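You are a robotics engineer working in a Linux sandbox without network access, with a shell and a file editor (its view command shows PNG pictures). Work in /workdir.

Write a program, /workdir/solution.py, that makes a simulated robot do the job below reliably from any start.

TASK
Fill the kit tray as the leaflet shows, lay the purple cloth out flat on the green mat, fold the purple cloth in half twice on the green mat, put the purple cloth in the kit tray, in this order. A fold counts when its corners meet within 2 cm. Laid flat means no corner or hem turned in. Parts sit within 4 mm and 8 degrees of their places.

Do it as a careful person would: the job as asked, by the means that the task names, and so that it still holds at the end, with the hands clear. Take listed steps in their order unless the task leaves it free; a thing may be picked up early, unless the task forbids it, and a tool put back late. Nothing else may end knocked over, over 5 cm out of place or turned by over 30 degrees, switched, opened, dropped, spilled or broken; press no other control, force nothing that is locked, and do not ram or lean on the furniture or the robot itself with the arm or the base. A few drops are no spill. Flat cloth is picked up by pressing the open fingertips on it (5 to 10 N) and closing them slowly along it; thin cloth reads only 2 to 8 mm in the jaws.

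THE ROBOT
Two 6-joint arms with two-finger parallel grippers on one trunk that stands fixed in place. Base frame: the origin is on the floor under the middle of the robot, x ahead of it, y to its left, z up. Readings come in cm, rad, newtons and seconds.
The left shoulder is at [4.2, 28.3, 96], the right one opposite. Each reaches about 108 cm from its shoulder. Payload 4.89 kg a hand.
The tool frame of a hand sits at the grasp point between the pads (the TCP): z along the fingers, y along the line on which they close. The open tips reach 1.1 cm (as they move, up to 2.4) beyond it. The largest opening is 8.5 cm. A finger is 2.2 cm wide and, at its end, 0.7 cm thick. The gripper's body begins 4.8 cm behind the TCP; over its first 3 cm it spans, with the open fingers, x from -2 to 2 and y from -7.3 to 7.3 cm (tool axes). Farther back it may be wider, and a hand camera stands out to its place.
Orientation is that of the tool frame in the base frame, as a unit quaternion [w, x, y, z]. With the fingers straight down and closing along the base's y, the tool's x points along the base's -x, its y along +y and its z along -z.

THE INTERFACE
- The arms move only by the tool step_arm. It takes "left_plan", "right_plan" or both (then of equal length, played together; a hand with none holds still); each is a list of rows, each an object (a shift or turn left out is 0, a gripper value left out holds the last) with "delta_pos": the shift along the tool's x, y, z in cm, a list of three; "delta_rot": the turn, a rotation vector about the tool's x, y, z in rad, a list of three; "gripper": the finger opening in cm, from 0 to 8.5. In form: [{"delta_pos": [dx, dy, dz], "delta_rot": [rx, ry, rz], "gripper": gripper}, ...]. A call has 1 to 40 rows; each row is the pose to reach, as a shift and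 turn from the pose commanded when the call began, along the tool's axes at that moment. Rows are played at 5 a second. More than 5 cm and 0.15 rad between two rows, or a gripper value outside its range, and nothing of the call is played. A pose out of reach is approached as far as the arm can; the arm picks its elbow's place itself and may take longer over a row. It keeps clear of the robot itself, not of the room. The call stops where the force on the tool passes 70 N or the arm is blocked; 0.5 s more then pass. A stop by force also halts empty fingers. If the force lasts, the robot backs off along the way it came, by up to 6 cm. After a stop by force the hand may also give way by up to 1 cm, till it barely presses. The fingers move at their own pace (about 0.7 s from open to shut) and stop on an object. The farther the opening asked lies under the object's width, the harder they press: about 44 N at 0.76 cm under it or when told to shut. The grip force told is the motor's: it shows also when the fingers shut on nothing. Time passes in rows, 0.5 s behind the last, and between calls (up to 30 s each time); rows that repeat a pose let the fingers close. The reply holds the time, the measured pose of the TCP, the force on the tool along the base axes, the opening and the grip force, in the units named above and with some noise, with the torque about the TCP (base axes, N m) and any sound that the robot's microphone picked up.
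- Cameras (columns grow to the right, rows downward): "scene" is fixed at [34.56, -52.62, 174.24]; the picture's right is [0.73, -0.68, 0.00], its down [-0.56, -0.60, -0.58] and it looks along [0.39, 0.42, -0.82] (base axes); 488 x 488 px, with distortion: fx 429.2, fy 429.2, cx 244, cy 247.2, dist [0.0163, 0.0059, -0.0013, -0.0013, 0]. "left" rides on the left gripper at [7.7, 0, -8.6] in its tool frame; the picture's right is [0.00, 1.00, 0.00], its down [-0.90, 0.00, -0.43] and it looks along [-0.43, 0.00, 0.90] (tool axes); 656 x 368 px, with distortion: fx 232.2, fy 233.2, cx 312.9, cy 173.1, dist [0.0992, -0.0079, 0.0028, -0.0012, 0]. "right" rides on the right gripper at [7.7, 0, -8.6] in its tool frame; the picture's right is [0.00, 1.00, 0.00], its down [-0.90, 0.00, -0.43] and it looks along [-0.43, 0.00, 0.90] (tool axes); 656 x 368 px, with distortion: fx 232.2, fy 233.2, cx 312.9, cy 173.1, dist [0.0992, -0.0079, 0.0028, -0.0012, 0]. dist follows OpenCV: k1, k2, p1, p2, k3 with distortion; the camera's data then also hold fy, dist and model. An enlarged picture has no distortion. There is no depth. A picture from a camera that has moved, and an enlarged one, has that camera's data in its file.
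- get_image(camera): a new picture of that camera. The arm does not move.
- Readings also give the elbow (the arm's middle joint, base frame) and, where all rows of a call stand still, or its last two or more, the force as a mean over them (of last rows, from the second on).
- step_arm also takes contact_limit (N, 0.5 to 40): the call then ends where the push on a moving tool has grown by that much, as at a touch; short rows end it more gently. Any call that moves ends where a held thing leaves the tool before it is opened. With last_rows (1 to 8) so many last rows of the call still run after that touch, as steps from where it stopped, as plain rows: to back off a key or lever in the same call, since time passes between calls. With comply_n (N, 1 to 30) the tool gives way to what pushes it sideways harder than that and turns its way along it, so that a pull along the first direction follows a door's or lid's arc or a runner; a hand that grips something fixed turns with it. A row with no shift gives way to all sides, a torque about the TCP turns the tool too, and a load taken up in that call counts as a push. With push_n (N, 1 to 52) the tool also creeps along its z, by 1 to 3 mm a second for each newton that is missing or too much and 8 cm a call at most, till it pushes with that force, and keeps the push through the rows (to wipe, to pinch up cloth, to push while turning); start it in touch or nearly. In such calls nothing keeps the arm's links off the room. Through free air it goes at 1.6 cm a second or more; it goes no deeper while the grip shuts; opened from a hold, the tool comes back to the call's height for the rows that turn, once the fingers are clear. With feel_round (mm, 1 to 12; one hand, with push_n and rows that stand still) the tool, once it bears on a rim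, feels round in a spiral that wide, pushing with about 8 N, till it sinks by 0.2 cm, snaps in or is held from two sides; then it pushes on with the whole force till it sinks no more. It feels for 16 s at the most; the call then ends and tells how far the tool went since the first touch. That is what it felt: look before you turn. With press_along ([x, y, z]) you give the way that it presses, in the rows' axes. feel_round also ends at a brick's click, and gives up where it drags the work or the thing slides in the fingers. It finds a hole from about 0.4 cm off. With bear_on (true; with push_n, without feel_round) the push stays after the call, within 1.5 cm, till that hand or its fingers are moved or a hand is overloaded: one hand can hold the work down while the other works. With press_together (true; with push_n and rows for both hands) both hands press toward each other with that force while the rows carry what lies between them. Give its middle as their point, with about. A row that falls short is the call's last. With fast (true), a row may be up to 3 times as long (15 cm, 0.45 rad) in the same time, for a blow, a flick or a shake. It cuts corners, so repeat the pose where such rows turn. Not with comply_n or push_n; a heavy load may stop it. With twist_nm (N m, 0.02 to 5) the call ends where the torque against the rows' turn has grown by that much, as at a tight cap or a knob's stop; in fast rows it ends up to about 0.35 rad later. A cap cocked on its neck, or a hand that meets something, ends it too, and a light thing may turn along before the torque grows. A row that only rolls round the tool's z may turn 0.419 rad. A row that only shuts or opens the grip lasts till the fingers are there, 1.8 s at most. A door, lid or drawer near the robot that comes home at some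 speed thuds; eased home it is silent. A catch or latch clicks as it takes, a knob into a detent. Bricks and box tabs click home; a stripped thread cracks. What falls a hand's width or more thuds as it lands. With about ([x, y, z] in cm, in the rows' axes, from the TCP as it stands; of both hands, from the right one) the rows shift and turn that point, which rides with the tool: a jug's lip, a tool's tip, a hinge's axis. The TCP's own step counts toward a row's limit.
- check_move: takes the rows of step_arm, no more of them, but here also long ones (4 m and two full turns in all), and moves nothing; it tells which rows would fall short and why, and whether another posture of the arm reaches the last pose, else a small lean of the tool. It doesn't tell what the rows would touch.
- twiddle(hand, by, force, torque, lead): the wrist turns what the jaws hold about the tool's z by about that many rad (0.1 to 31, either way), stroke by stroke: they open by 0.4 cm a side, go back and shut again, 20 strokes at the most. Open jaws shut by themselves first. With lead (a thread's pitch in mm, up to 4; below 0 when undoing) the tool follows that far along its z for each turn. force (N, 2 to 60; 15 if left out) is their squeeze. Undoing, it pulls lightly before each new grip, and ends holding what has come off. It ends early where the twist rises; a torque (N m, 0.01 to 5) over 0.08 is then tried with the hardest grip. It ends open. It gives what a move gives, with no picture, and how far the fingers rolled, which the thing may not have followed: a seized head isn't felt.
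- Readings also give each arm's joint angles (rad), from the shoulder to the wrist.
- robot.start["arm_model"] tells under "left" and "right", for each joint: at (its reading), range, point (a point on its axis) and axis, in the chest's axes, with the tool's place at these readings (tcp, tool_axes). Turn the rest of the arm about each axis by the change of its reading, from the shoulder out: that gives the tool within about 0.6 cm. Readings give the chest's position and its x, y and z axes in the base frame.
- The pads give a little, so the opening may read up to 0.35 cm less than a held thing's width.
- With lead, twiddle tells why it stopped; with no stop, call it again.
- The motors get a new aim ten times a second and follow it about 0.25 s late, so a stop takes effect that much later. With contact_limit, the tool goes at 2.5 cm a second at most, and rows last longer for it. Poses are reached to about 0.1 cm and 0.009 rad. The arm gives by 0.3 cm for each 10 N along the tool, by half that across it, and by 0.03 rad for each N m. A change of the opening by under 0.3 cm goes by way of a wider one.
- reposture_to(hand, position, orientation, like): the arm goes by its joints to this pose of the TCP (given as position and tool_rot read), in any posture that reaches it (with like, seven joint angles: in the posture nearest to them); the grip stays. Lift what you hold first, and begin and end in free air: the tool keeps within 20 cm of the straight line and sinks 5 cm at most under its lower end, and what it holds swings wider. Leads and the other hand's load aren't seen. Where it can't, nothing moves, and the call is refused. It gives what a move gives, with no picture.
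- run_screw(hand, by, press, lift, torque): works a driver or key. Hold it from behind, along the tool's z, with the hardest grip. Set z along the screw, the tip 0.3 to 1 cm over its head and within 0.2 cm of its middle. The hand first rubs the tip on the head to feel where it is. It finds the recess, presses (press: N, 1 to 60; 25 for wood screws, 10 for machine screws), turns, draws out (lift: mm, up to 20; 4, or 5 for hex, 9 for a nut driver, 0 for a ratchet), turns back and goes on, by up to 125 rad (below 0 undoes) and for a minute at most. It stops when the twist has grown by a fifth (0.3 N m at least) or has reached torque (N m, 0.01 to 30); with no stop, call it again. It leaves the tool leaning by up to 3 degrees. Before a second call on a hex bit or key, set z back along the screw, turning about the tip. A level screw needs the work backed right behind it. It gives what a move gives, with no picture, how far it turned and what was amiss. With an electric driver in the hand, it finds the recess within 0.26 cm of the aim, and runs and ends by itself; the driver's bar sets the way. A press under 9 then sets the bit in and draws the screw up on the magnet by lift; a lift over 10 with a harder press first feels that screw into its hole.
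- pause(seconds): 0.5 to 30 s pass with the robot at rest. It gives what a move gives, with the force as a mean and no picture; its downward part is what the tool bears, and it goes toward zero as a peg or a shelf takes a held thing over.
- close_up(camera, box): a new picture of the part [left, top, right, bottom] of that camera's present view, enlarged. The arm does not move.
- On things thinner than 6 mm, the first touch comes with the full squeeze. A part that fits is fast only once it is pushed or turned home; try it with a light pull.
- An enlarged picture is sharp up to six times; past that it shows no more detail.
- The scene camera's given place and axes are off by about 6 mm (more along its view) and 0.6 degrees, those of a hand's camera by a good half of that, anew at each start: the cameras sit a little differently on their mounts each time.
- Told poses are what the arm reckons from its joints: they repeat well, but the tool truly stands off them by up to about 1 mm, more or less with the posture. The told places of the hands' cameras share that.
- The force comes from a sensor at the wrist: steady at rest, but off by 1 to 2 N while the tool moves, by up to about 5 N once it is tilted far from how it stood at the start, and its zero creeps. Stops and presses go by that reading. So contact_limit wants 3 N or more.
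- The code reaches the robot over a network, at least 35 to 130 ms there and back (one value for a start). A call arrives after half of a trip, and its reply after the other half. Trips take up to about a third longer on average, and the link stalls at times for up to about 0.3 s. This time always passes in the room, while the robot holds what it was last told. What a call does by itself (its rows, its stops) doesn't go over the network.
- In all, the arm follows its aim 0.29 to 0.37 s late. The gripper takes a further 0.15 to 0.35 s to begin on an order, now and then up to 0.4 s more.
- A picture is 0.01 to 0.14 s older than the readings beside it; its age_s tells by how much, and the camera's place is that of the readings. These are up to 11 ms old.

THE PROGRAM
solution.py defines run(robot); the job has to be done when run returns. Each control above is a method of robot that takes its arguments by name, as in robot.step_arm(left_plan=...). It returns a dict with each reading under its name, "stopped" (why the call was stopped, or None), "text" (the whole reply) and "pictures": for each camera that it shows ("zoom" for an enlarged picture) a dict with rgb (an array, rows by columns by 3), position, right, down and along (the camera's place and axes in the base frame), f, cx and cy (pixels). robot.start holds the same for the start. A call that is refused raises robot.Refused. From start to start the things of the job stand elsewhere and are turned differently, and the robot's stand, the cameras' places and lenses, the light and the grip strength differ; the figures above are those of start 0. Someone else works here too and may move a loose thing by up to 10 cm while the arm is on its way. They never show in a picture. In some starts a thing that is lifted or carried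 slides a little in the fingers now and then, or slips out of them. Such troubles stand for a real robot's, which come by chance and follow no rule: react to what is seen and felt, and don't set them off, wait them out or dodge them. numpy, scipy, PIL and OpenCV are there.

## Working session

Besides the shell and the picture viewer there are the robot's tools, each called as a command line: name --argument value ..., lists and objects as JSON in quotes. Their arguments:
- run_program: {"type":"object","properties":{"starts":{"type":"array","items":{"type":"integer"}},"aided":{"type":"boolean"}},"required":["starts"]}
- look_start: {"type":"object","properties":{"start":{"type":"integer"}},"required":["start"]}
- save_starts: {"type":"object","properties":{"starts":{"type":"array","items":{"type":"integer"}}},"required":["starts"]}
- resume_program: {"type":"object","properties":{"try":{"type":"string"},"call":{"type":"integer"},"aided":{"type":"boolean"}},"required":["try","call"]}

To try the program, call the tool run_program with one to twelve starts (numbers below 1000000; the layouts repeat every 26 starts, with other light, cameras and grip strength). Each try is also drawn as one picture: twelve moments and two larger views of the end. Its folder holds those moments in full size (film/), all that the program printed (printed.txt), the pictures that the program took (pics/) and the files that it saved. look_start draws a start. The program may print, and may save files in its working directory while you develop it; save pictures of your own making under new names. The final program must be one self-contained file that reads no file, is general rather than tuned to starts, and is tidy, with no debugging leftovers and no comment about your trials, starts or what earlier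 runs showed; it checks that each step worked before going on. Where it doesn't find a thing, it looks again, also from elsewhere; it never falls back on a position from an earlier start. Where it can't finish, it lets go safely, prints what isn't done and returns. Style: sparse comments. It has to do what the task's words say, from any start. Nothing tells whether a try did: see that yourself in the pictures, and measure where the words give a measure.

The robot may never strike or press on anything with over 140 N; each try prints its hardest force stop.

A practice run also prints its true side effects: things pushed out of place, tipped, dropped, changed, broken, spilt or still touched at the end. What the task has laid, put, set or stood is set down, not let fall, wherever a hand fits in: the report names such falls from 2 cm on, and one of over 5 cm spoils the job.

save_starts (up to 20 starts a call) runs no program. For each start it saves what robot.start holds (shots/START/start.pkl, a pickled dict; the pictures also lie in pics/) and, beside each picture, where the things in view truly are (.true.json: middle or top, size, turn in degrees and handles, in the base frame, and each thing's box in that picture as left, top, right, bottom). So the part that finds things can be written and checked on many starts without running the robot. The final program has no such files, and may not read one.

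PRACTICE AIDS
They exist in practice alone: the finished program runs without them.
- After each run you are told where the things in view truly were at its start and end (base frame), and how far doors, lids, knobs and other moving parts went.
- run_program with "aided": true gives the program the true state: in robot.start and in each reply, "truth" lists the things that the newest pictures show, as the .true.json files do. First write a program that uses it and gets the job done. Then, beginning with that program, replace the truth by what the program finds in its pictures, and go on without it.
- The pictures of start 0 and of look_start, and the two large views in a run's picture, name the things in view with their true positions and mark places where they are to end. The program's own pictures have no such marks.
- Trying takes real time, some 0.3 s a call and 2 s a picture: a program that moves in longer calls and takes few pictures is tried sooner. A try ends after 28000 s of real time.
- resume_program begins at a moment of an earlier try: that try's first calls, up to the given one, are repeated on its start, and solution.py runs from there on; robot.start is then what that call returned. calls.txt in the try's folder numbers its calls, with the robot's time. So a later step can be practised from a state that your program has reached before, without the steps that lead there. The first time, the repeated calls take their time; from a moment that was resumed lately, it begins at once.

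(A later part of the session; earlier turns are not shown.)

View /workdir/tmp/a.png

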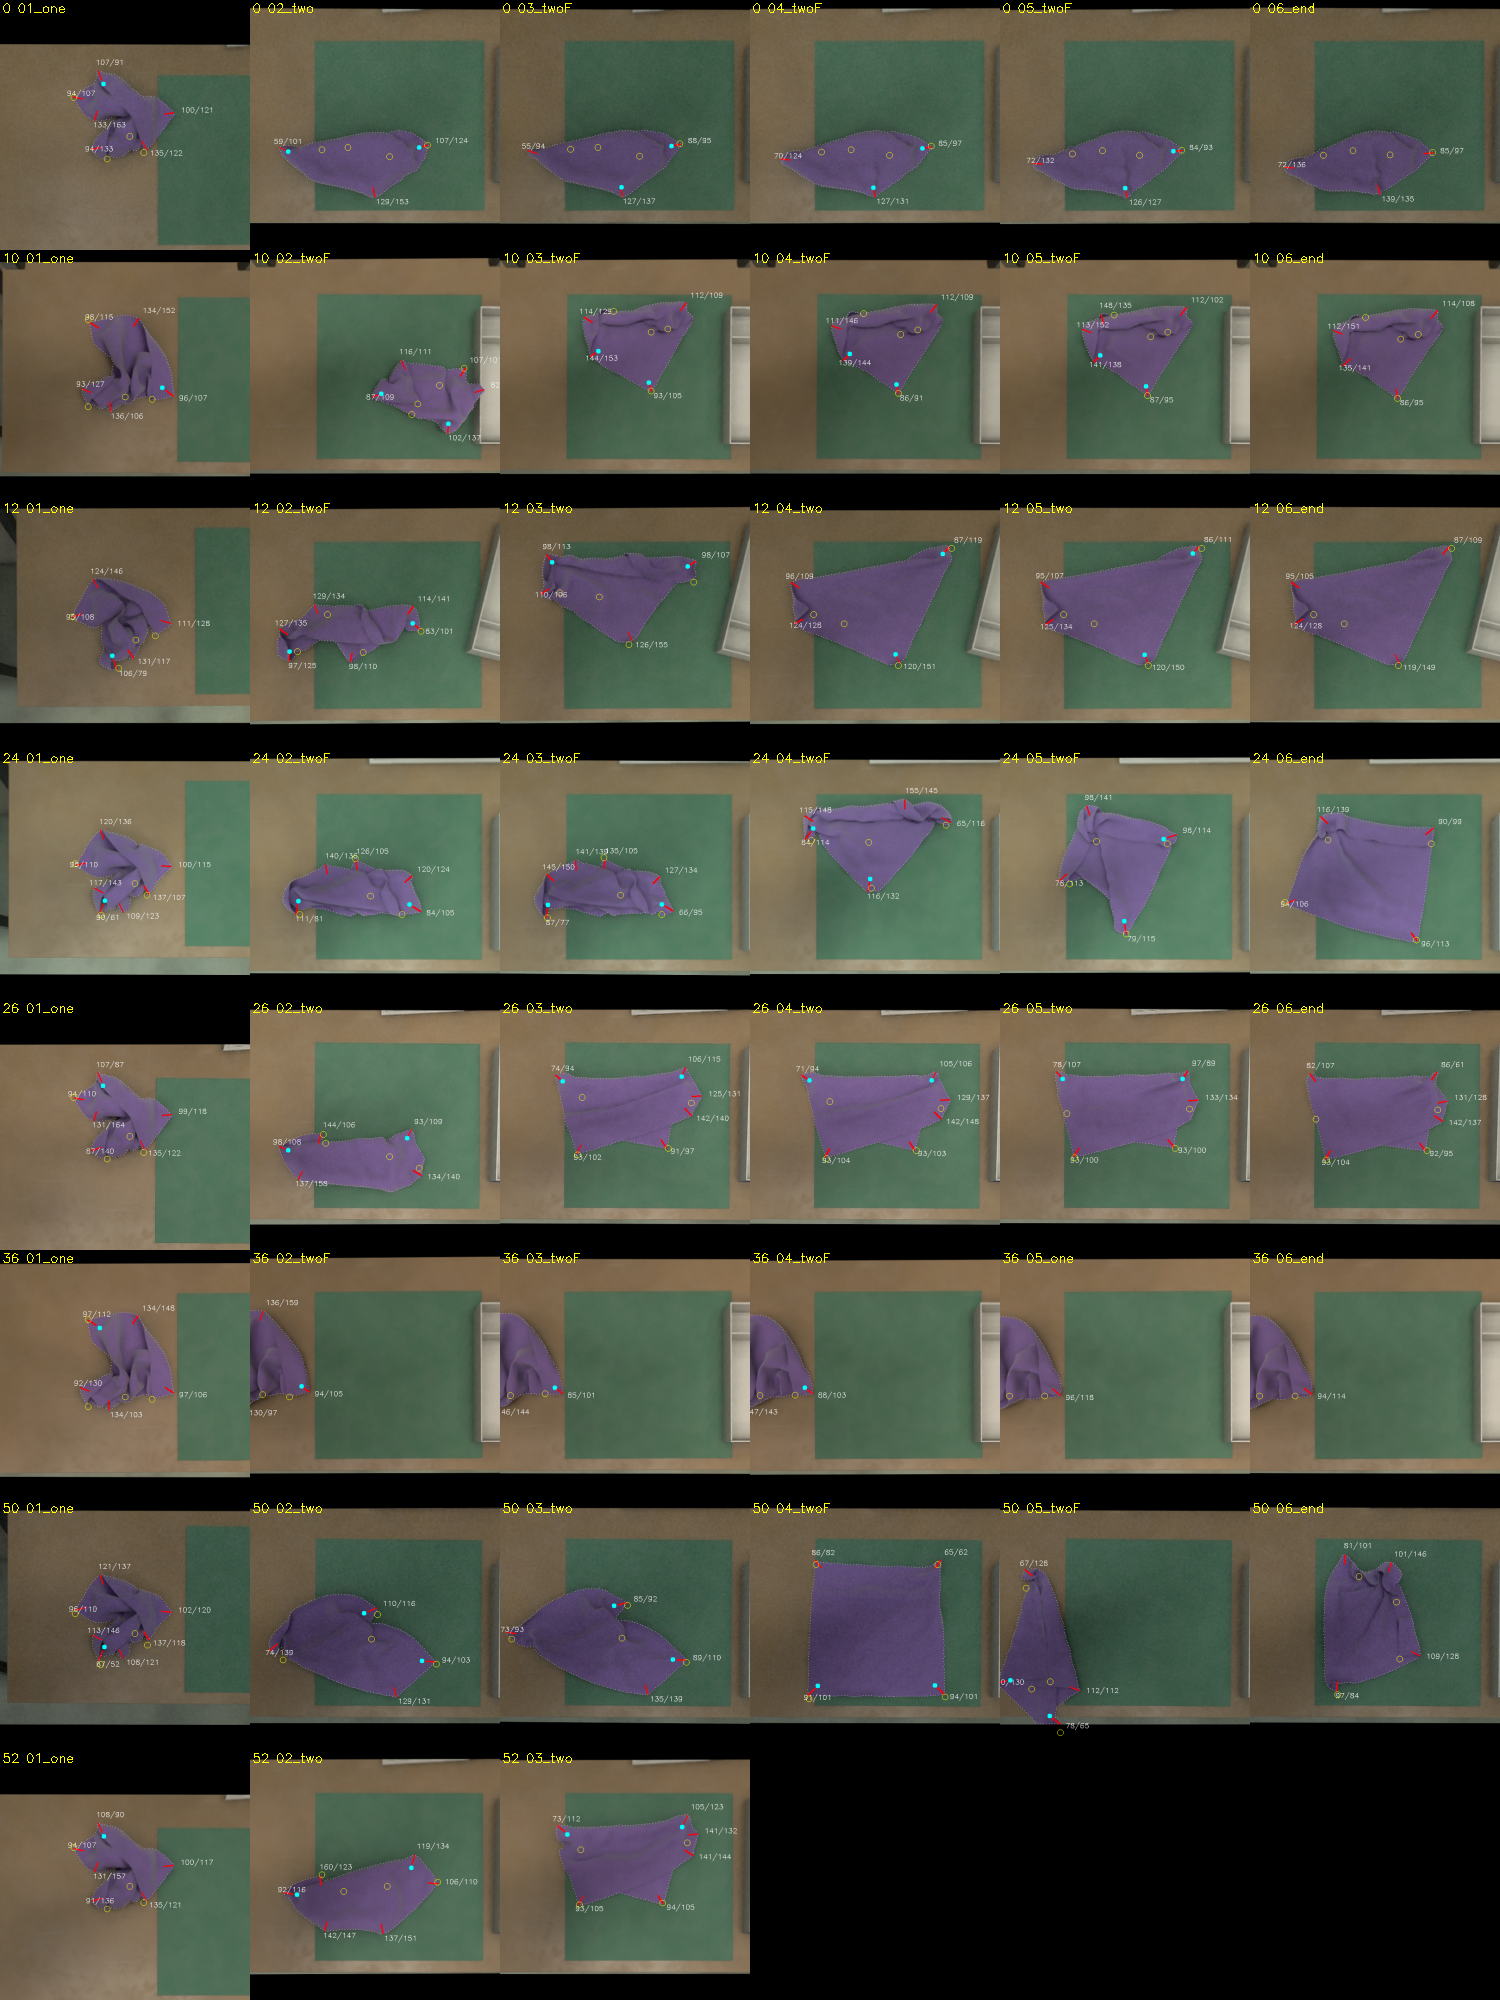

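```bash
cd /workdir/runs; for s in 50 12 24; do echo == $s; grep -vE 'look|hang|drawn' 009_start$s/log.txt | sed 's/F\[[^]]*\]//g; s/\[\[[0-9.]*, [0-9.]*, 1[0-9.]*\].*\]\]//' | cut -c1-210; done; grep -n close_up 009_start50/calls.txt; sed -n 1,12p 009_start50/calls.txt
```

```text
== 50
variant 4.0 2.8 2 0
[   18|    8] down [[0.02, 0.07, 0.3]] [[-23.0, 0.0]] 
[   45|   13] pinched  | l p[78.7, 52.0, 78.7]  o0.4 g22.7
[  106|   31] down [[-0.01, -0.07, 0.29], [-0.02, -0.02, 0.25]] [[-68.0, 0.0], [-93.0, 0.0]] 
[  148|   40] pinched  | l p[89.0, 23.8, 78.4]  o0.0 g0.1 | r p[78.7, 11.3, 78.4]  o0.28 g6.1
[  167|   51] down [[-0.02, -0.04, 0.26], [0.04, -0.02, 0.25]] [[-77.0, 0.0], [-91.0, 0.0]] 
[  208|   60] pinched  | l p[90.6, 23.8, 78.4]  o0.25 g8.0 | r p[79.0, 11.1, 78.4]  o0.28 g7.1
[  265|   73] laid  | l p[96.0, 33.6, 76.9]  o0.2 g6.5 | r p[95.4, 9.1, 77.2]  o0.28 g6.9
[  290|   86] down [[0.01, 0.03, 0.32], [0.04, 0.04, 0.37]] [[-46.0, 0.0], [48.0, 0.0]] 
[  329|   95] pinched  | l p[73.3, 33.9, 78.5]  o0.25 g4.2 | r p[73.5, 8.6, 78.5]  o0.12 g6.6
[  355|  102] taut 37.4   | l p[74.5, 40.4, 105.2]  o0.25 g4.5 | r p[74.6, 2.5, 105.3]  o0.0 g0.0
[  380|  107] laid  | l p[96.0, 40.1, 77.0]  o0.25 g5.3 | r p[95.9, 2.7, 77.0]  o0.0 g0.1
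[  407|  121] down [[0.02, 0.07, 0.36], [0.03, -0.04, 0.28]] [[-78.0, 0.0], [51.0, 24.0]] 
[  463|  131] pinched  | l p[74.6, 46.3, 78.3]  o0.2 g23.1 | r p[66.9, 37.8, 78.6]  o0.35 g7.9
[  521|  141] laid  | l p[96.3, 26.4, 77.1]  o0.2 g22.6 | r p[94.7, 16.0, 77.0]  o0.35 g8.5
== 12
variant 3.0 2.0 1 3
[   14|    8] down [[-0.0, 0.04, 0.32]] [[18.0, 0.0]] 
[   57|   17] pinched  | l p[76.8, 47.6, 78.7]  o0.2 g33.3
[  132|   37] down [[0.07, -0.02, 0.26], [-0.03, 0.02, 0.33]] [[-5.0, 0.0], [51.0, 12.0]] 
[  169|   45] pinched  | l p[80.7, 34.9, 78.4]  o0.24 g6.4 | r p[87.2, 8.7, 78.2]  o0.32 g5.4
[  221|   56] laid  | l p[95.9, 31.5, 76.8]  o0.28 g7.8 | r p[95.8, 1.4, 77.0]  o0.36 g6.5
[  254|   71] down [[-0.07, -0.06, 0.27], [0.07, -0.02, 0.29]] [[36.0, 14.0], [3.0, 36.0]] 
[  288|   79] pinched  | l p[100.4, 32.4, 78.2]  o0.24 g7.6 | r p[99.1, 2.9, 78.1]  o0.24 g32.9
[  347|   91] laid  | l p[96.0, 33.1, 76.8]  o0.24 g7.6 | r p[96.0, -0.0, 77.2]  o0.24 g32.8
[  383|  107] down [[-3.56, 2.14, 15.8], [-3.61, -7.81, 13.76]] [[-45.0, 38.0], [-122.0, 3.0]] 
[  388|  111] pinched  | l p[98.2, 4.1, 94.1]  o0.0 g26.6 | r p[76.6, 4.6, 91.5]  o0.0 g25.5
[  404|  123] down [[-3.53, 2.0, 16.32], [-3.74, -8.1, 14.09]] [[-43.0, 36.0], [-125.0, 3.0]] | STOP stopped in row 2 (left hand): the arm was blocked (arm near the other arm); the commanded 
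[  409|  127] pinched  | l p[98.4, 4.1, 94.5]  o0.0 g26.8 | r p[76.6, 4.5, 91.6]  o0.0 g26.7
== 24
variant 4.0 2.8 1 3
[   14|    7] down [[-0.01, 0.0, 0.63]] [[-25.0, 0.0]] 
[   36|   11] pinched  | l p[78.0, 51.7, 78.5]  o1.07 g37.6
[  110|   31] down [[-0.04, -0.01, 0.34], [0.01, 0.04, 0.31]] [[-9.0, 0.0], [58.0, 7.0]] 
[  164|   40] pinched  | l p[80.8, 38.1, 78.4]  o0.0 g0.1 | r p[80.4, 14.5, 78.4]  o0.29 g10.5
[  195|   55] down [[0.01, -0.02, 0.29], [0.03, -0.0, 0.29]] [[-7.0, 0.0], [58.0, 5.0]] 
[  224|   60] pinched  | l p[80.1, 38.1, 78.3]  o0.43 g38.2 | r p[80.4, 13.9, 78.4]  o0.35 g37.6
[  285|   71] laid  | l p[95.8, 34.3, 77.1]  o0.43 g38.1 | r p[95.7, 8.6, 77.2]  o0.35 g37.2
[  327|   88] down [[0.03, -0.08, 0.35], [-0.02, -0.08, 0.3]] [[-36.0, 2.0], [4.0, 40.0]] 
[  372|   96] pinched  | l p[96.6, 34.7, 78.6]  o0.61 g18.4 | r p[85.4, 22.4, 78.3]  o0.23 g9.5
[  444|  108] laid  | l p[96.3, 29.9, 77.3]  o0.52 g37.7 | r p[95.3, 12.7, 77.0]  o0.23 g9.6
[  483|  123] down [[0.07, 0.0, 0.29], [0.05, -0.01, 0.38]] [[7.0, 0.0], [48.0, 36.0]] 
[  530|  132] pinched  | l p[76.6, 21.7, 78.5]  o0.35 g12.9 | r p[94.1, 12.8, 78.6]  o0.32 g6.6
[  586|  143] laid  | l p[96.0, 32.6, 77.1]  o0.35 g12.7 | r p[95.5, 10.3, 77.2]  o0.17 g37.7
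3:3 3.2 s close_up
14:14 25.9 s close_up
24:24 46.5 s close_up
37:37 81.2 s close_up
50:50 115.5 s close_up
63:63 148.4 s close_up
1 3.1 s step_arm
2 3.2 s get_image
3 3.2 s close_up
4 6.9 s step_arm
5 7.9 s step_arm
6 9.2 s step_arm
7 11.2 s step_arm
8 13.0 s step_arm
9 20.8 s step_arm
10 22.1 s step_arm
11 23.4 s step_arm
12 25.8 s step_arm
```

```bash
cd /workdir; ls; wc src/*; cat src/base.py
```

```text
pics
runs
shots
solution.py
src
start0
tmp
  200   991  8540 src/base.py
  212  1327 11196 src/cloth_act.py
   84   402  4097 src/cloth_see.py
   48   509  3960 src/dbg.py
   36   192  1546 src/exp1.py
   44   265  2118 src/exp2.py
   13    72   566 src/exp3.py
   71   493  3665 src/expc.py
   50   374  2731 src/expc_lib.py
  758  4625 38419 total
from types import SimpleNamespace

import numpy as np
import cv2
from scipy.ndimage import gaussian_filter1d, minimum_filter1d
from scipy.optimize import least_squares
from scipy.spatial.transform import Rotation

HANDS = ("left", "right")
UP = np.array([0.0, 0.0, 1.0])


def unit(v):
    v = np.asarray(v, float)
    return v / max(np.linalg.norm(v), 1e-9)


def turn(vector):
    return cv2.Rodrigues(np.asarray(vector, float))[0]


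def turn_vector(matrix):
    return Rotation.from_matrix(matrix).as_rotvec()


def heading(angle):
    return np.array([np.cos(angle), np.sin(angle), 0.0])


def wrap(angle, period=2 * np.pi):
    return (angle + period / 2) % period - period / 2


def at(xy, z):
    return np.array([xy[0], xy[1], z], float)


def down_pose(yaw=0.0, lean=0.0, toward=None):
    """Fingers down, the camera behind them as seen along yaw; the tips lean toward a heading."""
    toward = yaw if toward is None else toward
    return turn(-lean * heading(toward + np.pi / 2)) @ turn(yaw * UP) @ np.diag([-1.0, 1.0, -1.0])


def pose_angles(rot):
    """The yaw and the lean (a level rotation vector) of a tool orientation."""
    axis = np.cross(-UP, rot[:, 2])
    lean = unit(axis) * np.arctan2(np.linalg.norm(axis), -rot[2, 2])
    ahead = -(turn(-lean) @ rot)[:, 0]
    return np.arctan2(ahead[1], ahead[0]), lean


def blend(start, end):
    """Orientations between two, by the way that never winds the wrist through its back."""
    (yaw0, lean0), (yaw1, lean1) = pose_angles(start), pose_angles(end)
    size = abs(yaw1 - yaw0) + np.linalg.norm(lean1 - lean0)
    return size, lambda t: turn(lean0 + t * (lean1 - lean0)) @ down_pose(yaw0 + t * (yaw1 - yaw0))


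class Camera:
    def __init__(self, picture):
        self.rgb = picture["rgb"]
        self.position = np.array(picture["position"], float)
        self.axes = np.column_stack([picture["right"], picture["down"], picture["along"]]).astype(float)
        self.matrix = np.array([[picture["f"], 0, picture["cx"]], [0, picture.get("fy", picture["f"]), picture["cy"]], [0, 0, 1.0]])
        self.dist = np.array(picture.get("dist", np.zeros(5)), float)

    def project(self, points):
        local = (np.asarray(points, float) - self.position) @ self.axes
        depth = np.maximum(local[..., 2], 1e-3)
        x, y = local[..., 0] / depth, local[..., 1] / depth
        if self.dist.any():
            k1, k2, p1, p2, k3 = self.dist
            r2 = np.minimum(x * x + y * y, 4.0)
            gain = 1 + r2 * (k1 + r2 * (k2 + r2 * k3))
            x, y = x * gain + 2 * p1 * x * y + p2 * (r2 + 2 * x * x), y * gain + p1 * (r2 + 2 * y * y) + 2 * p2 * x * y
        return np.stack([x * self.matrix[0, 0] + self.matrix[0, 2], y * self.matrix[1, 1] + self.matrix[1, 2]], -1)

    def rays(self, pixels):
        pixels = np.asarray(pixels, float)
        flat = cv2.undistortPoints(pixels.reshape(-1, 1, 2), self.matrix, self.dist).reshape(-1, 2)
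        rays = np.column_stack([flat, np.ones(len(flat))]) @ self.axes.T
        return (rays / np.linalg.norm(rays, axis=1, keepdims=True)).reshape(pixels.shape[:-1] + (3,))

    def on_level(self, pixels, z):
        rays = self.rays(pixels)
        return self.position + rays * ((z - self.position[2]) / np.minimum(rays[..., 2:], -1e-3))


class Reach:
    """What an arm reaches with its elbow up, from the arm's model."""

    def __init__(self, model, chest):
        points = np.array(model["point"]) + chest
        across = np.array(model["axis"][1])
        flat = points - np.outer((points - points[0]) @ across, across)
        wrist = points[5] + np.dot(points[6] - points[5], model["axis"][5]) * np.array(model["axis"][5])
        self.base = points[0]
        self.offset = (wrist - self.base) @ across
        self.length = np.linalg.norm(flat[3] - flat[1]) + np.linalg.norm(flat[4] - flat[3])
        self.link = np.linalg.norm(wrist - points[5])
        self.hand = np.linalg.norm(np.array(model["tcp"]) + chest - wrist)

    def bearing(self, point):
        return np.arctan2(point[1] - self.base[1], point[0] - self.base[0])

    def allows(self, position, rot, spare=0.0):
        wrist = position - self.hand * rot[:, 2]
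        azimuth = self.bearing(wrist) - np.arcsin(self.offset / max(np.linalg.norm((wrist - self.base)[:2]), 20))
        across = heading(azimuth + np.pi / 2)
        link = np.cross(rot[:, 2], across)
        if np.linalg.norm(link) < 0.4 or abs(wrap(pose_angles(rot)[0] - azimuth)) > 2.7:
            return False
        arm = wrist - self.link * unit(link) - self.base - self.offset * across
        return np.linalg.norm(arm) < self.length - 0.7 - spare

    def leaning(self, position, yaw, toward=None, least=0.0, most=0.95, ahead=0.0, spare=0.0):
        """The most upright orientation that reaches position with the point so far ahead of the TCP."""
        toward = self.bearing(position) if toward is None else toward
        for lean in np.arange(least, most, 0.03):
            rot = down_pose(yaw, lean, toward)
            if self.allows(position - ahead * rot[:, 2], rot, spare):
                return rot
        return None


class Body:
    def __init__(self, robot):
        self.robot = robot
        self.state = dict(robot.start)
        chest = np.array(self.state["chest position"])
        self.reach = {hand: Reach(robot.start["arm_model"][hand], chest) for hand in HANDS}
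        self.last = None

    def p(self, hand):
        return np.array(self.state[hand + "_position"], float)

    def r(self, hand):
        w, x, y, z = self.state[hand + "_tool_rot"]
        return Rotation.from_quat([x, y, z, w]).as_matrix()

    def force(self, hand):
        return np.array(self.state[hand + "_contact_force"], float)

    def opening(self, hand):
        return self.state[hand + "_opening"]

    def step(self, **arguments):
        reply = self.robot.step_arm(**arguments)
        self.state.update(reply)
        self.last = reply
        return reply["stopped"]

    def play(self, paths, **options):
        """paths: per hand, rows of (position, rotation, opening or None) in the base frame."""
        count = max(len(rows) for rows in paths.values())
        for first in range(0, count, 40):
            plans = {}
            for hand, rows in paths.items():
                p, r = self.p(hand), self.r(hand)
                plan = []
                for i in range(first, min(first + 40, count)):
                    position, rot, grip = rows[min(i, len(rows) - 1)]
                    row = {"delta_pos": (r.T @ (position - p)).tolist(), "delta_rot": turn_vector(r.T @ rot).tolist()}
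                    if grip is not None:
                        row["gripper"] = float(grip)
                    plan.append(row)
                plans[hand + "_plan"] = plan
            stopped = self.step(**plans, **options)
            if stopped:
                return stopped
        return None

    def move(self, goals, speed=20.0, **options):
        """goals: per hand, a list of (position, rotation, opening); None keeps a value."""
        paths = {hand: [] for hand in goals}
        now = {hand: (self.p(hand), self.r(hand)) for hand in goals}
        for leg in range(max(len(g) for g in goals.values())):
            ends, count = {}, 1
            for hand, legs in goals.items():
                position, rot, grip = legs[min(leg, len(legs) - 1)]
                position = now[hand][0] if position is None else np.asarray(position, float)
                rot = now[hand][1] if rot is None else rot
                size, between = blend(now[hand][1], rot)
                ends[hand] = position, rot, grip, between
                count = max(count, int(np.ceil(np.linalg.norm(position - now[hand][0]) * 5 / speed)), int(np.ceil(size / 0.14)))
            for hand, (position, rot, grip, between) in ends.items():
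                p = now[hand][0]
                paths[hand] += [(p + (position - p) * i / count, between(i / count), grip) for i in range(1, count + 1)]
                now[hand] = position, rot
        return self.play(paths, **options)

    def go(self, hand, position=None, rot=None, grip=None, **options):
        return self.move({hand: [(position, rot, grip)]}, **options)

    def picture(self, camera, box=None):
        if box is None:
            self.last = self.robot.get_image(camera=camera)
            return Camera(self.last["pictures"][camera])
        self.last = self.robot.close_up(camera=camera, box=[int(round(v)) for v in box])
        return Camera(self.last["pictures"]["zoom"])
```

```bash
cd /workdir; cat src/dbg.py src/cloth_see.py src/cloth_act.py src/exp3.py
```

```text
import time
T0 = time.time()
LOG = open('log.txt', 'w')
def truth(b, name):
    t = b.last['truth'] if b.last and any(x['name'] == name for x in b.last['truth']) else b.state['truth']
    return [x for x in t if x['name'] == name][0]
def log(*a):
    print(*a, file=LOG, flush=True)
def say(b, *a, hands=HANDS):
    s = b.state
    log(f"[{time.time()-T0:5.0f}|{s['time_s']:5.0f}]", *a, ('| STOP ' + s['stopped'][:90]) if s['stopped'] else '', *[f"| {h[0]} p{np.round(s[h+'_position'],1).tolist()} F{s[h+'_contact_force']} o{s[h+'_opening']} g{s[h+'_grip_force']}" for h in hands])
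def zoom_at(b, cam, point, half):
    c = Camera(b.robot.start['pictures']['scene']) if cam == 'scene' else b.picture(cam)
    px = c.project(point)
    rad = half * c.matrix[0, 0] / np.linalg.norm(point - c.position)
    h, w = c.rgb.shape[:2]
    x0 = np.clip(px[0] - rad, 0, max(w - 2 * rad, 0)); y0 = np.clip(px[1] - rad, 0, max(h - 2 * rad, 0))
    return b.picture(cam, [x0, y0, min(x0 + 2 * rad, w), min(y0 + 2 * rad, h)])
def ortho(c, centre, half, step=0.1, z=74.3):
    xs = centre[0] + np.arange(half, -half, -step); ys = centre[1] + np.arange(half, -half, -step)
    P = np.stack([*np.meshgrid(xs, ys, indexing='ij'), np.full((len(xs), len(ys)), z)], -1)
    px = c.project(P).astype(np.float32)
    return cv2.remap(c.rgb, px[..., 0], px[..., 1], cv2.INTER_LINEAR)
COUNT = [0]
def save(name, rgb):
    COUNT[0] += 1
    cv2.imwrite(f'v{COUNT[0]:02d}_{name}.png', np.ascontiguousarray(rgb[:, :, ::-1]))

ARM_MODEL = {'left': {'at': [0.12741, 0.29671, 0.0, 1.6146, 1.91236, 1.57115, 0.12741], 'range': [[-2.96706, 2.96706], [-1.65806, 1.95477], [0.0, 0.0], [0.03491, 2.86234], [-1.15192, 4.76475], [-2.96706, 2.96706], [-3.05433, 3.05433]], 'point': [[6.0, 42.0, 0.0], [4.25, 28.31, 0.0], [4.25, 28.31, 0.0], [18.24, 39.73, 40.64], [54.89, 35.03, 27.55], [53.28, 22.44, 27.55], [63.21, 21.17, 17.56]], 'axis': [[0.0, 0.0, -1.0], [0.127, 0.9919, 0.0], [0.0, 0.0, 0.0], [0.127, 0.9919, 0.0], [-0.127, -0.9919, 0.0], [0.9919, -0.127, 0.001], [-0.001, -0.0002, 1.0]], 'slides': [False, False, False, False, False, False, False], 'tcp': [63.22, 21.17, 3.36], 'tool_axes': [[-1.0, 0.0, -0.001], [0.0, 1.0, 0.0002], [0.001, 0.0002, -1.0]]}, 'right': {'at': [0.15324, 0.1789, 0.0, 1.77203, 1.95058, 1.57045, 0.15359], 'range': [[-2.96706, 2.96706], [-1.65806, 1.95477], [0.0, 0.0], [0.03491, 2.86234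], [-1.15192, 4.76475], [-2.96706, 2.96706], [-3.05433, 3.05433]], 'point': [[6.0, -42.0, 0.0], [3.89, -28.36, 0.0], [3.89, -28.36, 0.0], [13.37, -40.15, 41.82], [49.34, -34.6, 27.28], [47.41, -22.05, 27.28], [57.28, -20.52, 17.28]], 'axis': [[0.0, 0.0, 1.0], [-0.1526, 0.9883, 0.0], [0.0, 0.0, 0.0], [-0.1526, 0.9883, 0.0], [0.1526, -0.9883, 0.0], [-0.9883, -0.1526, 0.0004], [-0.0004, 0.0002, -1.0]], 'slides': [False, False, False, False, False, False, False], 'tcp': [57.28, -20.52, 3.07], 'tool_axes': [[-1.0, 0.0004, 0.0004], [0.0004, 1.0, 0.0002], [-0.0004, 0.0002, -1.0]]}}
def prepare(robot):
    if 'arm_model' not in robot.start:
        log('no arm model', list(robot.start))
        robot.start['arm_model'] = ARM_MODEL
    if 'left_position' not in robot.start:
        robot.start.update(robot.pause(seconds=0.5))
def draw_outline(c, o, centre, marks=(), own=(), half=30):
    im = ortho(c, centre, half)
    f = lambda p: (int((centre[1] + half - p[1]) * 10), int((centre[0] + half - p[0]) * 10))
    if o is not None:
        for p in o.points[::6]: cv2.circle(im, f(p), 0, (255, 255, 255), -1)
        for t in o.tips:
            cv2.line(im, f(t.point), f(t.point + 2 * t.inward), (255, 0, 0), 2)
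            cv2.putText(im, '%d/%d' % (np.degrees(t.angle), np.degrees(t.close)), f(t.point - 1.5 * t.inward), 0, 0.5, (255, 255, 255), 1)
        cv2.putText(im, 'area %d' % o.area, (5, 590), 0, 0.8, (255, 255, 255), 2)
    for p in own: cv2.circle(im, f(p), 7, (255, 255, 0), 1)
    for p in marks: cv2.circle(im, f(p), 5, (0, 255, 255), -1)
    return im


def smooth(rgb, sigma=1.0):
    return cv2.GaussianBlur(rgb.astype(np.float32), (0, 0), sigma)


def purple(rgb):
    r, g, b = np.moveaxis(smooth(rgb) + 6, -1, 0)
    return np.minimum(np.log(b / g) + 0.02, np.log(r / g) + 0.08)


class Outline:
    """The cloth's outline on the table, counter-clockwise, with its salient points."""

    def __init__(self, points):
        if cv2.contourArea(points.astype(np.float32), oriented=True) < 0:
            points = points[::-1]
        run = np.concatenate([[0], np.cumsum(np.linalg.norm(np.diff(points, axis=0, append=points[:1]), axis=1))])
        even = np.arange(0, run[-1], 0.1)
        self.points = np.column_stack([np.interp(even, run[:-1], points[:, k], period=run[-1]) for k in (0, 1)])
        contour = self.points.astype(np.float32)
        moments = cv2.moments(contour)
        self.area = moments["m00"]
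        self.centre = np.array([moments["m10"], moments["m01"]]) / self.area
        self.tips = self.find_tips()

    def find_tips(self):
        def sides(span):
            back, ahead = np.roll(self.points, span, 0) - self.points, np.roll(self.points, -span, 0) - self.points
            return np.arctan2(ahead[:, 1], ahead[:, 0]), np.arctan2(back[:, 1], back[:, 0])

        def opening(span):
            ahead, back = sides(span)
            return (back - ahead) % (2 * np.pi)

        wide, close = opening(40), opening(12)
        sharp = 0.6 * wide + 0.4 * close
        tips = []
        for i in np.flatnonzero((sharp == minimum_filter1d(sharp, 71, mode="wrap")) & (sharp < 2.65)):
            tips.append(SimpleNamespace(index=i, point=self.points[i], angle=wide[i], close=close[i], inward=heading(sides(40)[0][i] + wide[i] / 2)[:2]))
        return tips

    def between(self, first, second):
        """How far the outline from one tip to the next lies outside their chord, point by point."""
        part = np.roll(self.points, -first.index, 0)[:(second.index - first.index) % len(self.points)]
        along = unit(second.point - first.point)
        return (part - first.point) @ np.array([along[1], -along[0]])

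    def inside(self, point):
        return cv2.pointPolygonTest(self.points.astype(np.float32), (float(point[0]), float(point[1])), True)

    def quad(self):
        """Corners of the four straight sides that fit best, and the outline's largest step off them."""
        corners = cv2.boxPoints(cv2.minAreaRect(self.points.astype(np.float32))).astype(float)
        if cv2.contourArea(corners.astype(np.float32), oriented=True) < 0:
            corners = corners[::-1]
        for _ in range(3):
            along = np.array([unit(v) for v in np.roll(corners, -1, 0) - corners])
            off = np.abs(np.einsum("nkj,kj->nk", self.points[:, None] - corners, along[:, ::-1] * [1, -1]))
            lines = []
            for k in range(4):
                near = self.points[off.argmin(1) == k]
                if len(near) < 20:
                    return corners, np.inf
                lines.append(cv2.fitLine(near.astype(np.float32), cv2.DIST_HUBER, 0.2, 0.01, 0.01).ravel().astype(float))
            for k in range(4):
                a, b = lines[k - 1], lines[k]
                steps = np.linalg.lstsq(np.column_stack([a[:2], -b[:2]]), b[2:] - a[2:], rcond=None)[0]
                corners[k] = a[2:] + steps[0] * a[:2]
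        return corners, off.min(1).max()


def cloth_outline(camera, level):
    mask = cv2.morphologyEx((purple(camera.rgb) > 0).astype(np.uint8), cv2.MORPH_OPEN, np.ones((3, 3), np.uint8))
    mask = cv2.morphologyEx(mask, cv2.MORPH_CLOSE, np.ones((3, 3), np.uint8))
    contours = cv2.findContours(mask, cv2.RETR_EXTERNAL, cv2.CHAIN_APPROX_NONE)[0]
    if not contours:
        return None
    pixels = max(contours, key=cv2.contourArea)[:, 0].astype(float)
    if len(pixels) < 60:
        return None
    outline = Outline(camera.on_level(gaussian_filter1d(pixels, 1.2, axis=0, mode="wrap"), level)[:, :2])
    outline.whole = bool(np.all(pixels > 1) and np.all(pixels < np.array(mask.shape[::-1]) - 2))
    return outline if outline.area > 30 else None


TIP = 2.35
SIDE = 28.5
REST = {"left": np.array([56.0, 42.0, 104.0]), "right": np.array([56.0, -38.0, 104.0])}
OUTWARD = {"left": 1.0, "right": -1.0}


def tip_offset(rot):
    """From the TCP to where the shut fingertips meet a level surface."""
    return rot @ np.array([-0.9 * np.tanh(rot[2, 0] / 0.12), -0.5 * np.tanh(rot[2, 1] / 0.12), TIP])


def tip_goal(tip, rot, grip=None):
    return tip - tip_offset(rot), rot, grip


def angle_of(vector):
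    return np.arctan2(vector[1], vector[0])


class ClothWork:
    def __init__(self, body, mat):
        self.body, self.mat, self.level = body, mat[:2], mat[2]
        self.random = np.random.default_rng(0)
        self.opening, self.inset, self.steps, self.unpinch = 4.0, 2.5, 3, 0

    def tip(self, hand):
        return self.body.p(hand) + tip_offset(self.body.r(hand))

    def yaw(self, hand):
        return pose_angles(self.body.r(hand))[0]

    def carried(self, hand, tip, yaw):
        reach = self.body.reach[hand]
        rot = reach.leaning(tip, yaw, ahead=TIP, spare=1.0)
        return tip_goal(tip, down_pose(yaw, 0.95, reach.bearing(tip)) if rot is None else rot)

    def look(self, centre=None, name='look'):
        body = self.body
        centre = self.mat if centre is None else centre
        spot = np.array([min(centre[0], self.mat[0]) - 8, max(centre[1], 12), self.level + 44])
        goals = {"left": (spot, body.reach["left"].leaning(spot, 0.0, 0.0, least=0.08)), "right": (REST["right"], down_pose())}
        body.move({hand: [(at(body.p(hand), max(body.p(hand)[2], self.level + 16)), None, None), (*goals[hand], 8.5)] for hand in HANDS}, speed=24)
        camera = body.picture("left")
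        middle = camera.project(at(centre, self.level))[0]
        camera = body.picture("left", [middle - 185, 0, middle + 185, 208])
        outline = cloth_outline(camera, self.level + 0.1)
        t = truth(body, 'purple cloth')  #DBG
        self.truth = t  #DBG
        self.picture = camera, outline, centre  #DBG
        say(body, name, t['own_corners'], t['lies_open'], t['top_z'], 'area', round(outline.area), 'off', round(outline.quad()[1], 2), hands=[])  #DBG
        return outline

    def note(self, name, marks=()):  #DBG
        save(name, draw_outline(*self.picture, marks=marks, own=self.truth['own_corners'], half=27))  #DBG

    def pinch_poses(self, hand, point, ridge):
        """(cost, orientation) of the ways to pinch a ridge along a heading at a point."""
        reach, tip, found = self.body.reach[hand], at(point, self.level), []
        for off in np.radians([0, 15, -15, 30, -30, 45, -45, 60, -60]):
            for yaw in (wrap(ridge + off), wrap(ridge + off + np.pi)):
                toward = yaw if np.cos(yaw - reach.bearing(tip)) > 0 else yaw + np.pi
                rot = reach.leaning(tip + 5 * UP, yaw, toward, most=0.8, ahead=TIP, spare=1.0) if abs(yaw) < 2.3 else None
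                if rot is not None and reach.allows(tip - tip_offset(rot), rot):
                    found.append((abs(off) + 2.0 * np.arccos(-rot[2, 2]), rot))
        return found

    def pinch(self, grips, opening=None):
        body = self.body
        opening = opening or self.opening
        tips = {hand: at(point, self.level) for hand, (point, _) in grips.items()}
        goals = {hand: [self.carried(hand, tips[hand] + 12 * UP, pose_angles(rot)[0])[:2] + (opening,), tip_goal(tips[hand] + 5 * UP, rot)] for hand, (_, rot) in grips.items()}
        for hand in set(HANDS) - set(grips):
            goals[hand] = [(REST[hand], down_pose(), None)]
        body.move(goals, speed=24)
        body.move({hand: [tip_goal(tips[hand] + 0.3 * UP, rot)] for hand, (_, rot) in grips.items()}, speed=12)
        say(body, 'down', [np.round(self.tip(h) - tips[h], 2).tolist() for h in grips], [np.round(np.degrees([pose_angles(r)[0], np.arccos(-r[2, 2])])).tolist() for _, r in grips.values()], hands=[])  #DBG
        body.step(**{hand + "_plan": [{}] * 3 for hand in grips}, push_n=6)
        widths = np.linspace(opening, 0, self.steps + 1)[1:]
        body.step(**{hand + "_plan": [{"gripper": float(width)} for width in widths] for hand in grips}, push_n=6)
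        body.move({hand: [(body.p(hand) + 2 * UP, None, 0.0)] for hand in grips}, speed=6)
        say(body, 'pinched', hands=grips)  #DBG
        return self.holds(grips)

    def holds(self, hands):
        return all(self.body.opening(hand) > 0.08 for hand in hands)

    def let_go(self, hands, away=None):
        body = self.body
        if self.unpinch:
            body.step(**{hand + "_plan": [{}] * 2 for hand in hands}, push_n=self.unpinch)
        body.step(**{hand + "_plan": [{"gripper": self.opening}] for hand in hands})
        body.move({hand: [(body.p(hand) + 5 * UP, None, None)] for hand in hands}, speed=12)

    def shake_out(self, outline):
        """Hang the cloth from one tip and draw it out along the table."""
        choices = []
        for tip in outline.tips:
            point = tip.point + 3.0 * tip.inward
            worth = np.linalg.norm(tip.point - outline.centre) / 4 - tip.angle - tip.close + self.random.normal(0, 0.2)
            for hand in HANDS:
                choices += [(cost * 0.5 + 0.3 * abs(pose_angles(rot)[0]) - worth, hand, point, rot) for cost, rot in self.pinch_poses(hand, point, angle_of(tip.inward))]
        _, hand, point, rot = min(choices, key=lambda c: c[0])
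        self.note('one', [point])  #DBG
        if not self.pinch({hand: (point, rot)}):
            return self.let_go([hand])
        side, x = OUTWARD[hand], self.mat[0] - 5
        yaw = np.clip(self.yaw(hand), -1.0, 1.0)
        path = [self.carried(hand, at(point, self.level + 20), self.yaw(hand))]
        path += [self.carried(hand, np.array([x, self.mat[1] + side * y, self.level + z]), yaw) for y, z in ((-21, 41), (-17, 34), (5, 10), (18, 0.4))]
        self.body.move({hand: path}, speed=20)
        say(self.body, 'drawn', hands=[hand])  #DBG
        self.let_go([hand])

    def edge_choices(self, outline):
        """Pairs of tips along one side of the outline, the likeliest hems first."""
        def squareness(tip):
            return np.exp(-max(tip.angle - 1.68, 0) ** 2 / 0.08) * (0.6 if tip.angle < 1.35 else 1.0)

        choices = []
        for first in outline.tips:
            for second in outline.tips:
                length = np.linalg.norm(second.point - first.point)
                if first is second or length < 13:
                    continue
                off = outline.between(first, second)
                if off.max() > 3.5:
                    continue
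                corners = sorted([squareness(first), squareness(second)])
                whole = np.exp(-max(abs(length - SIDE + 0.5) - 1.0, 0) ** 2 / 8)
                worth = corners[1] + corners[0] * (0.5 + 1.5 * whole) + 0.5 * whole - 0.25 * off.max() + 0.05 * off.min()
                worth += min(length, SIDE) / SIDE - 0.3 * max(length - SIDE - 1.5, 0)
                choices.append((worth, first, second))
        return choices

    def pair_grips(self, first, second, inset):
        """The best way to give two tips, in counter-clockwise order, to the two hands."""
        best = None
        for left, right, flips in ((second, first, False), (first, second, True)):
            swing = wrap(np.pi / 2 - angle_of(left.point - right.point))
            if abs(swing) > 2.0:
                continue
            grips, total = {}, 0.3 * abs(swing) + 0.6 * flips
            for hand, tip in zip(HANDS, (left, right)):
                point = tip.point + inset * tip.inward
                ways = [(cost + 0.4 * abs(pose_angles(rot)[0] + swing * (not flips)), rot) for cost, rot in self.pinch_poses(hand, point, angle_of(tip.inward))]
                if ways:
                    cost, rot = min(ways, key=lambda way: way[0])
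                    grips[hand], total = (point, rot), total + cost
            if len(grips) == 2 and (best is None or total < best[0]):
                best = total, grips, flips
        return best

    def pair_path(self, stations):
        """Both hands' goals for stations of (middle, heading to the left hand, half span, yaws)."""
        return {hand: [self.carried(hand, middle + OUTWARD[hand] * half * heading(angle), yaws[k]) for middle, angle, half, yaws in stations] for k, hand in enumerate(HANDS)}

    def pair_now(self):
        left, right = self.tip("left"), self.tip("right")
        return (left + right) / 2, np.pi / 2 + wrap(angle_of(left - right) - np.pi / 2), np.linalg.norm(left - right) / 2, np.array([self.yaw(hand) for hand in HANDS])

    def spread(self, grips):
        """Lift the cloth by two points, draw it taut between them and pull it onto the mat."""
        body = self.body
        if not self.pinch(grips):
            return self.let_go(HANDS)
        middle, angle, half, yaws = self.pair_now()
        half -= 1.0
        level_yaws = np.array([0.0, 0.0])
        hang = np.array([self.mat[0] - 12, self.mat[1], self.level + 33])
        stations = [(middle + 6 * UP, angle, half, yaws)]
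        stations += [(middle + 6 * UP + t * (hang - middle - 6 * UP), angle + t * (np.pi / 2 - angle), half, yaws + t * (level_yaws - yaws)) for t in (0.25, 0.5, 0.75, 1.0)]
        body.move(self.pair_path(stations), speed=18)
        say(body, 'hang')  #DBG
        body.move({hand: [(body.p(hand) + OUTWARD[hand] * (19 - half) * heading(np.pi / 2), None, None)] for hand in HANDS}, speed=2.5, contact_limit=4)
        half = self.pair_now()[2] - 0.3
        say(body, 'taut', round(half * 2, 1), truth(body, 'purple cloth')['own_corners'])  #DBG
        path = ((-25, 31), (-25, 20), (-10, 9), (3, 3), (9.5, 0.3))
        body.move(self.pair_path([(np.array([self.mat[0] + x, self.mat[1], self.level + z]), np.pi / 2, half, level_yaws) for x, z in path]), speed=15)
        say(body, 'laid')  #DBG
        self.let_go(HANDS)

    def is_flat(self, outline):
        corners, off = outline.quad()
        sides = np.linalg.norm(corners - np.roll(corners, 1, 0), axis=1)
        return off < 0.8 and np.abs(sides - SIDE).max() < 1.2 and all(outline.inside(corner) > -1.0 for corner in corners)

    def lay_flat(self, centre, rounds=5):
        outline = self.look(centre)
        areas = []
        for _ in range(rounds):
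            if self.is_flat(outline):
                self.note('flat')  #DBG
                return outline
            areas.append(outline.area)
            best = None
            if outline.area > 0.4 * SIDE ** 2 or len(areas) > 1:
                for worth, first, second in self.edge_choices(outline):
                    way = self.pair_grips(first, second, self.inset)
                    if way is not None:
                        worth += self.random.normal(0, 0.1) - 0.25 * way[0]
                        if best is None or worth > best[0]:
                            best = worth, way[1], way[2]
            if best is None:
                self.shake_out(outline)
            else:
                self.note('two' + 'F' * best[2], [point for point, _ in best[1].values()])  #DBG
                self.spread(best[1])
            outline = self.look()
        self.note('end')  #DBG
        return None

def run(robot):
    prepare(robot)
    b = Body(robot)
    mat = np.array(truth(b, 'green mat')['top']) + [0, 5, 0]
    w = ClothWork(b, mat)
    v = int(round(b.p('left')[0] * 100 + b.p('right')[1] * 100 + robot.start['pictures']['scene']['rgb'][100:110, 100:110].sum())) % 8
    w.opening, w.inset = [(4.0, 2.8), (3.0, 2.0)][v % 2]
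    w.steps = [1, 2][v // 2 % 2]
    w.unpinch = [0, 3][v // 4]
    log('variant', w.opening, w.inset, w.steps, w.unpinch)
    o = w.lay_flat(np.array(truth(b, 'purple cloth')['centre'])[:2])
    print('flat' if o else 'not flat')
```

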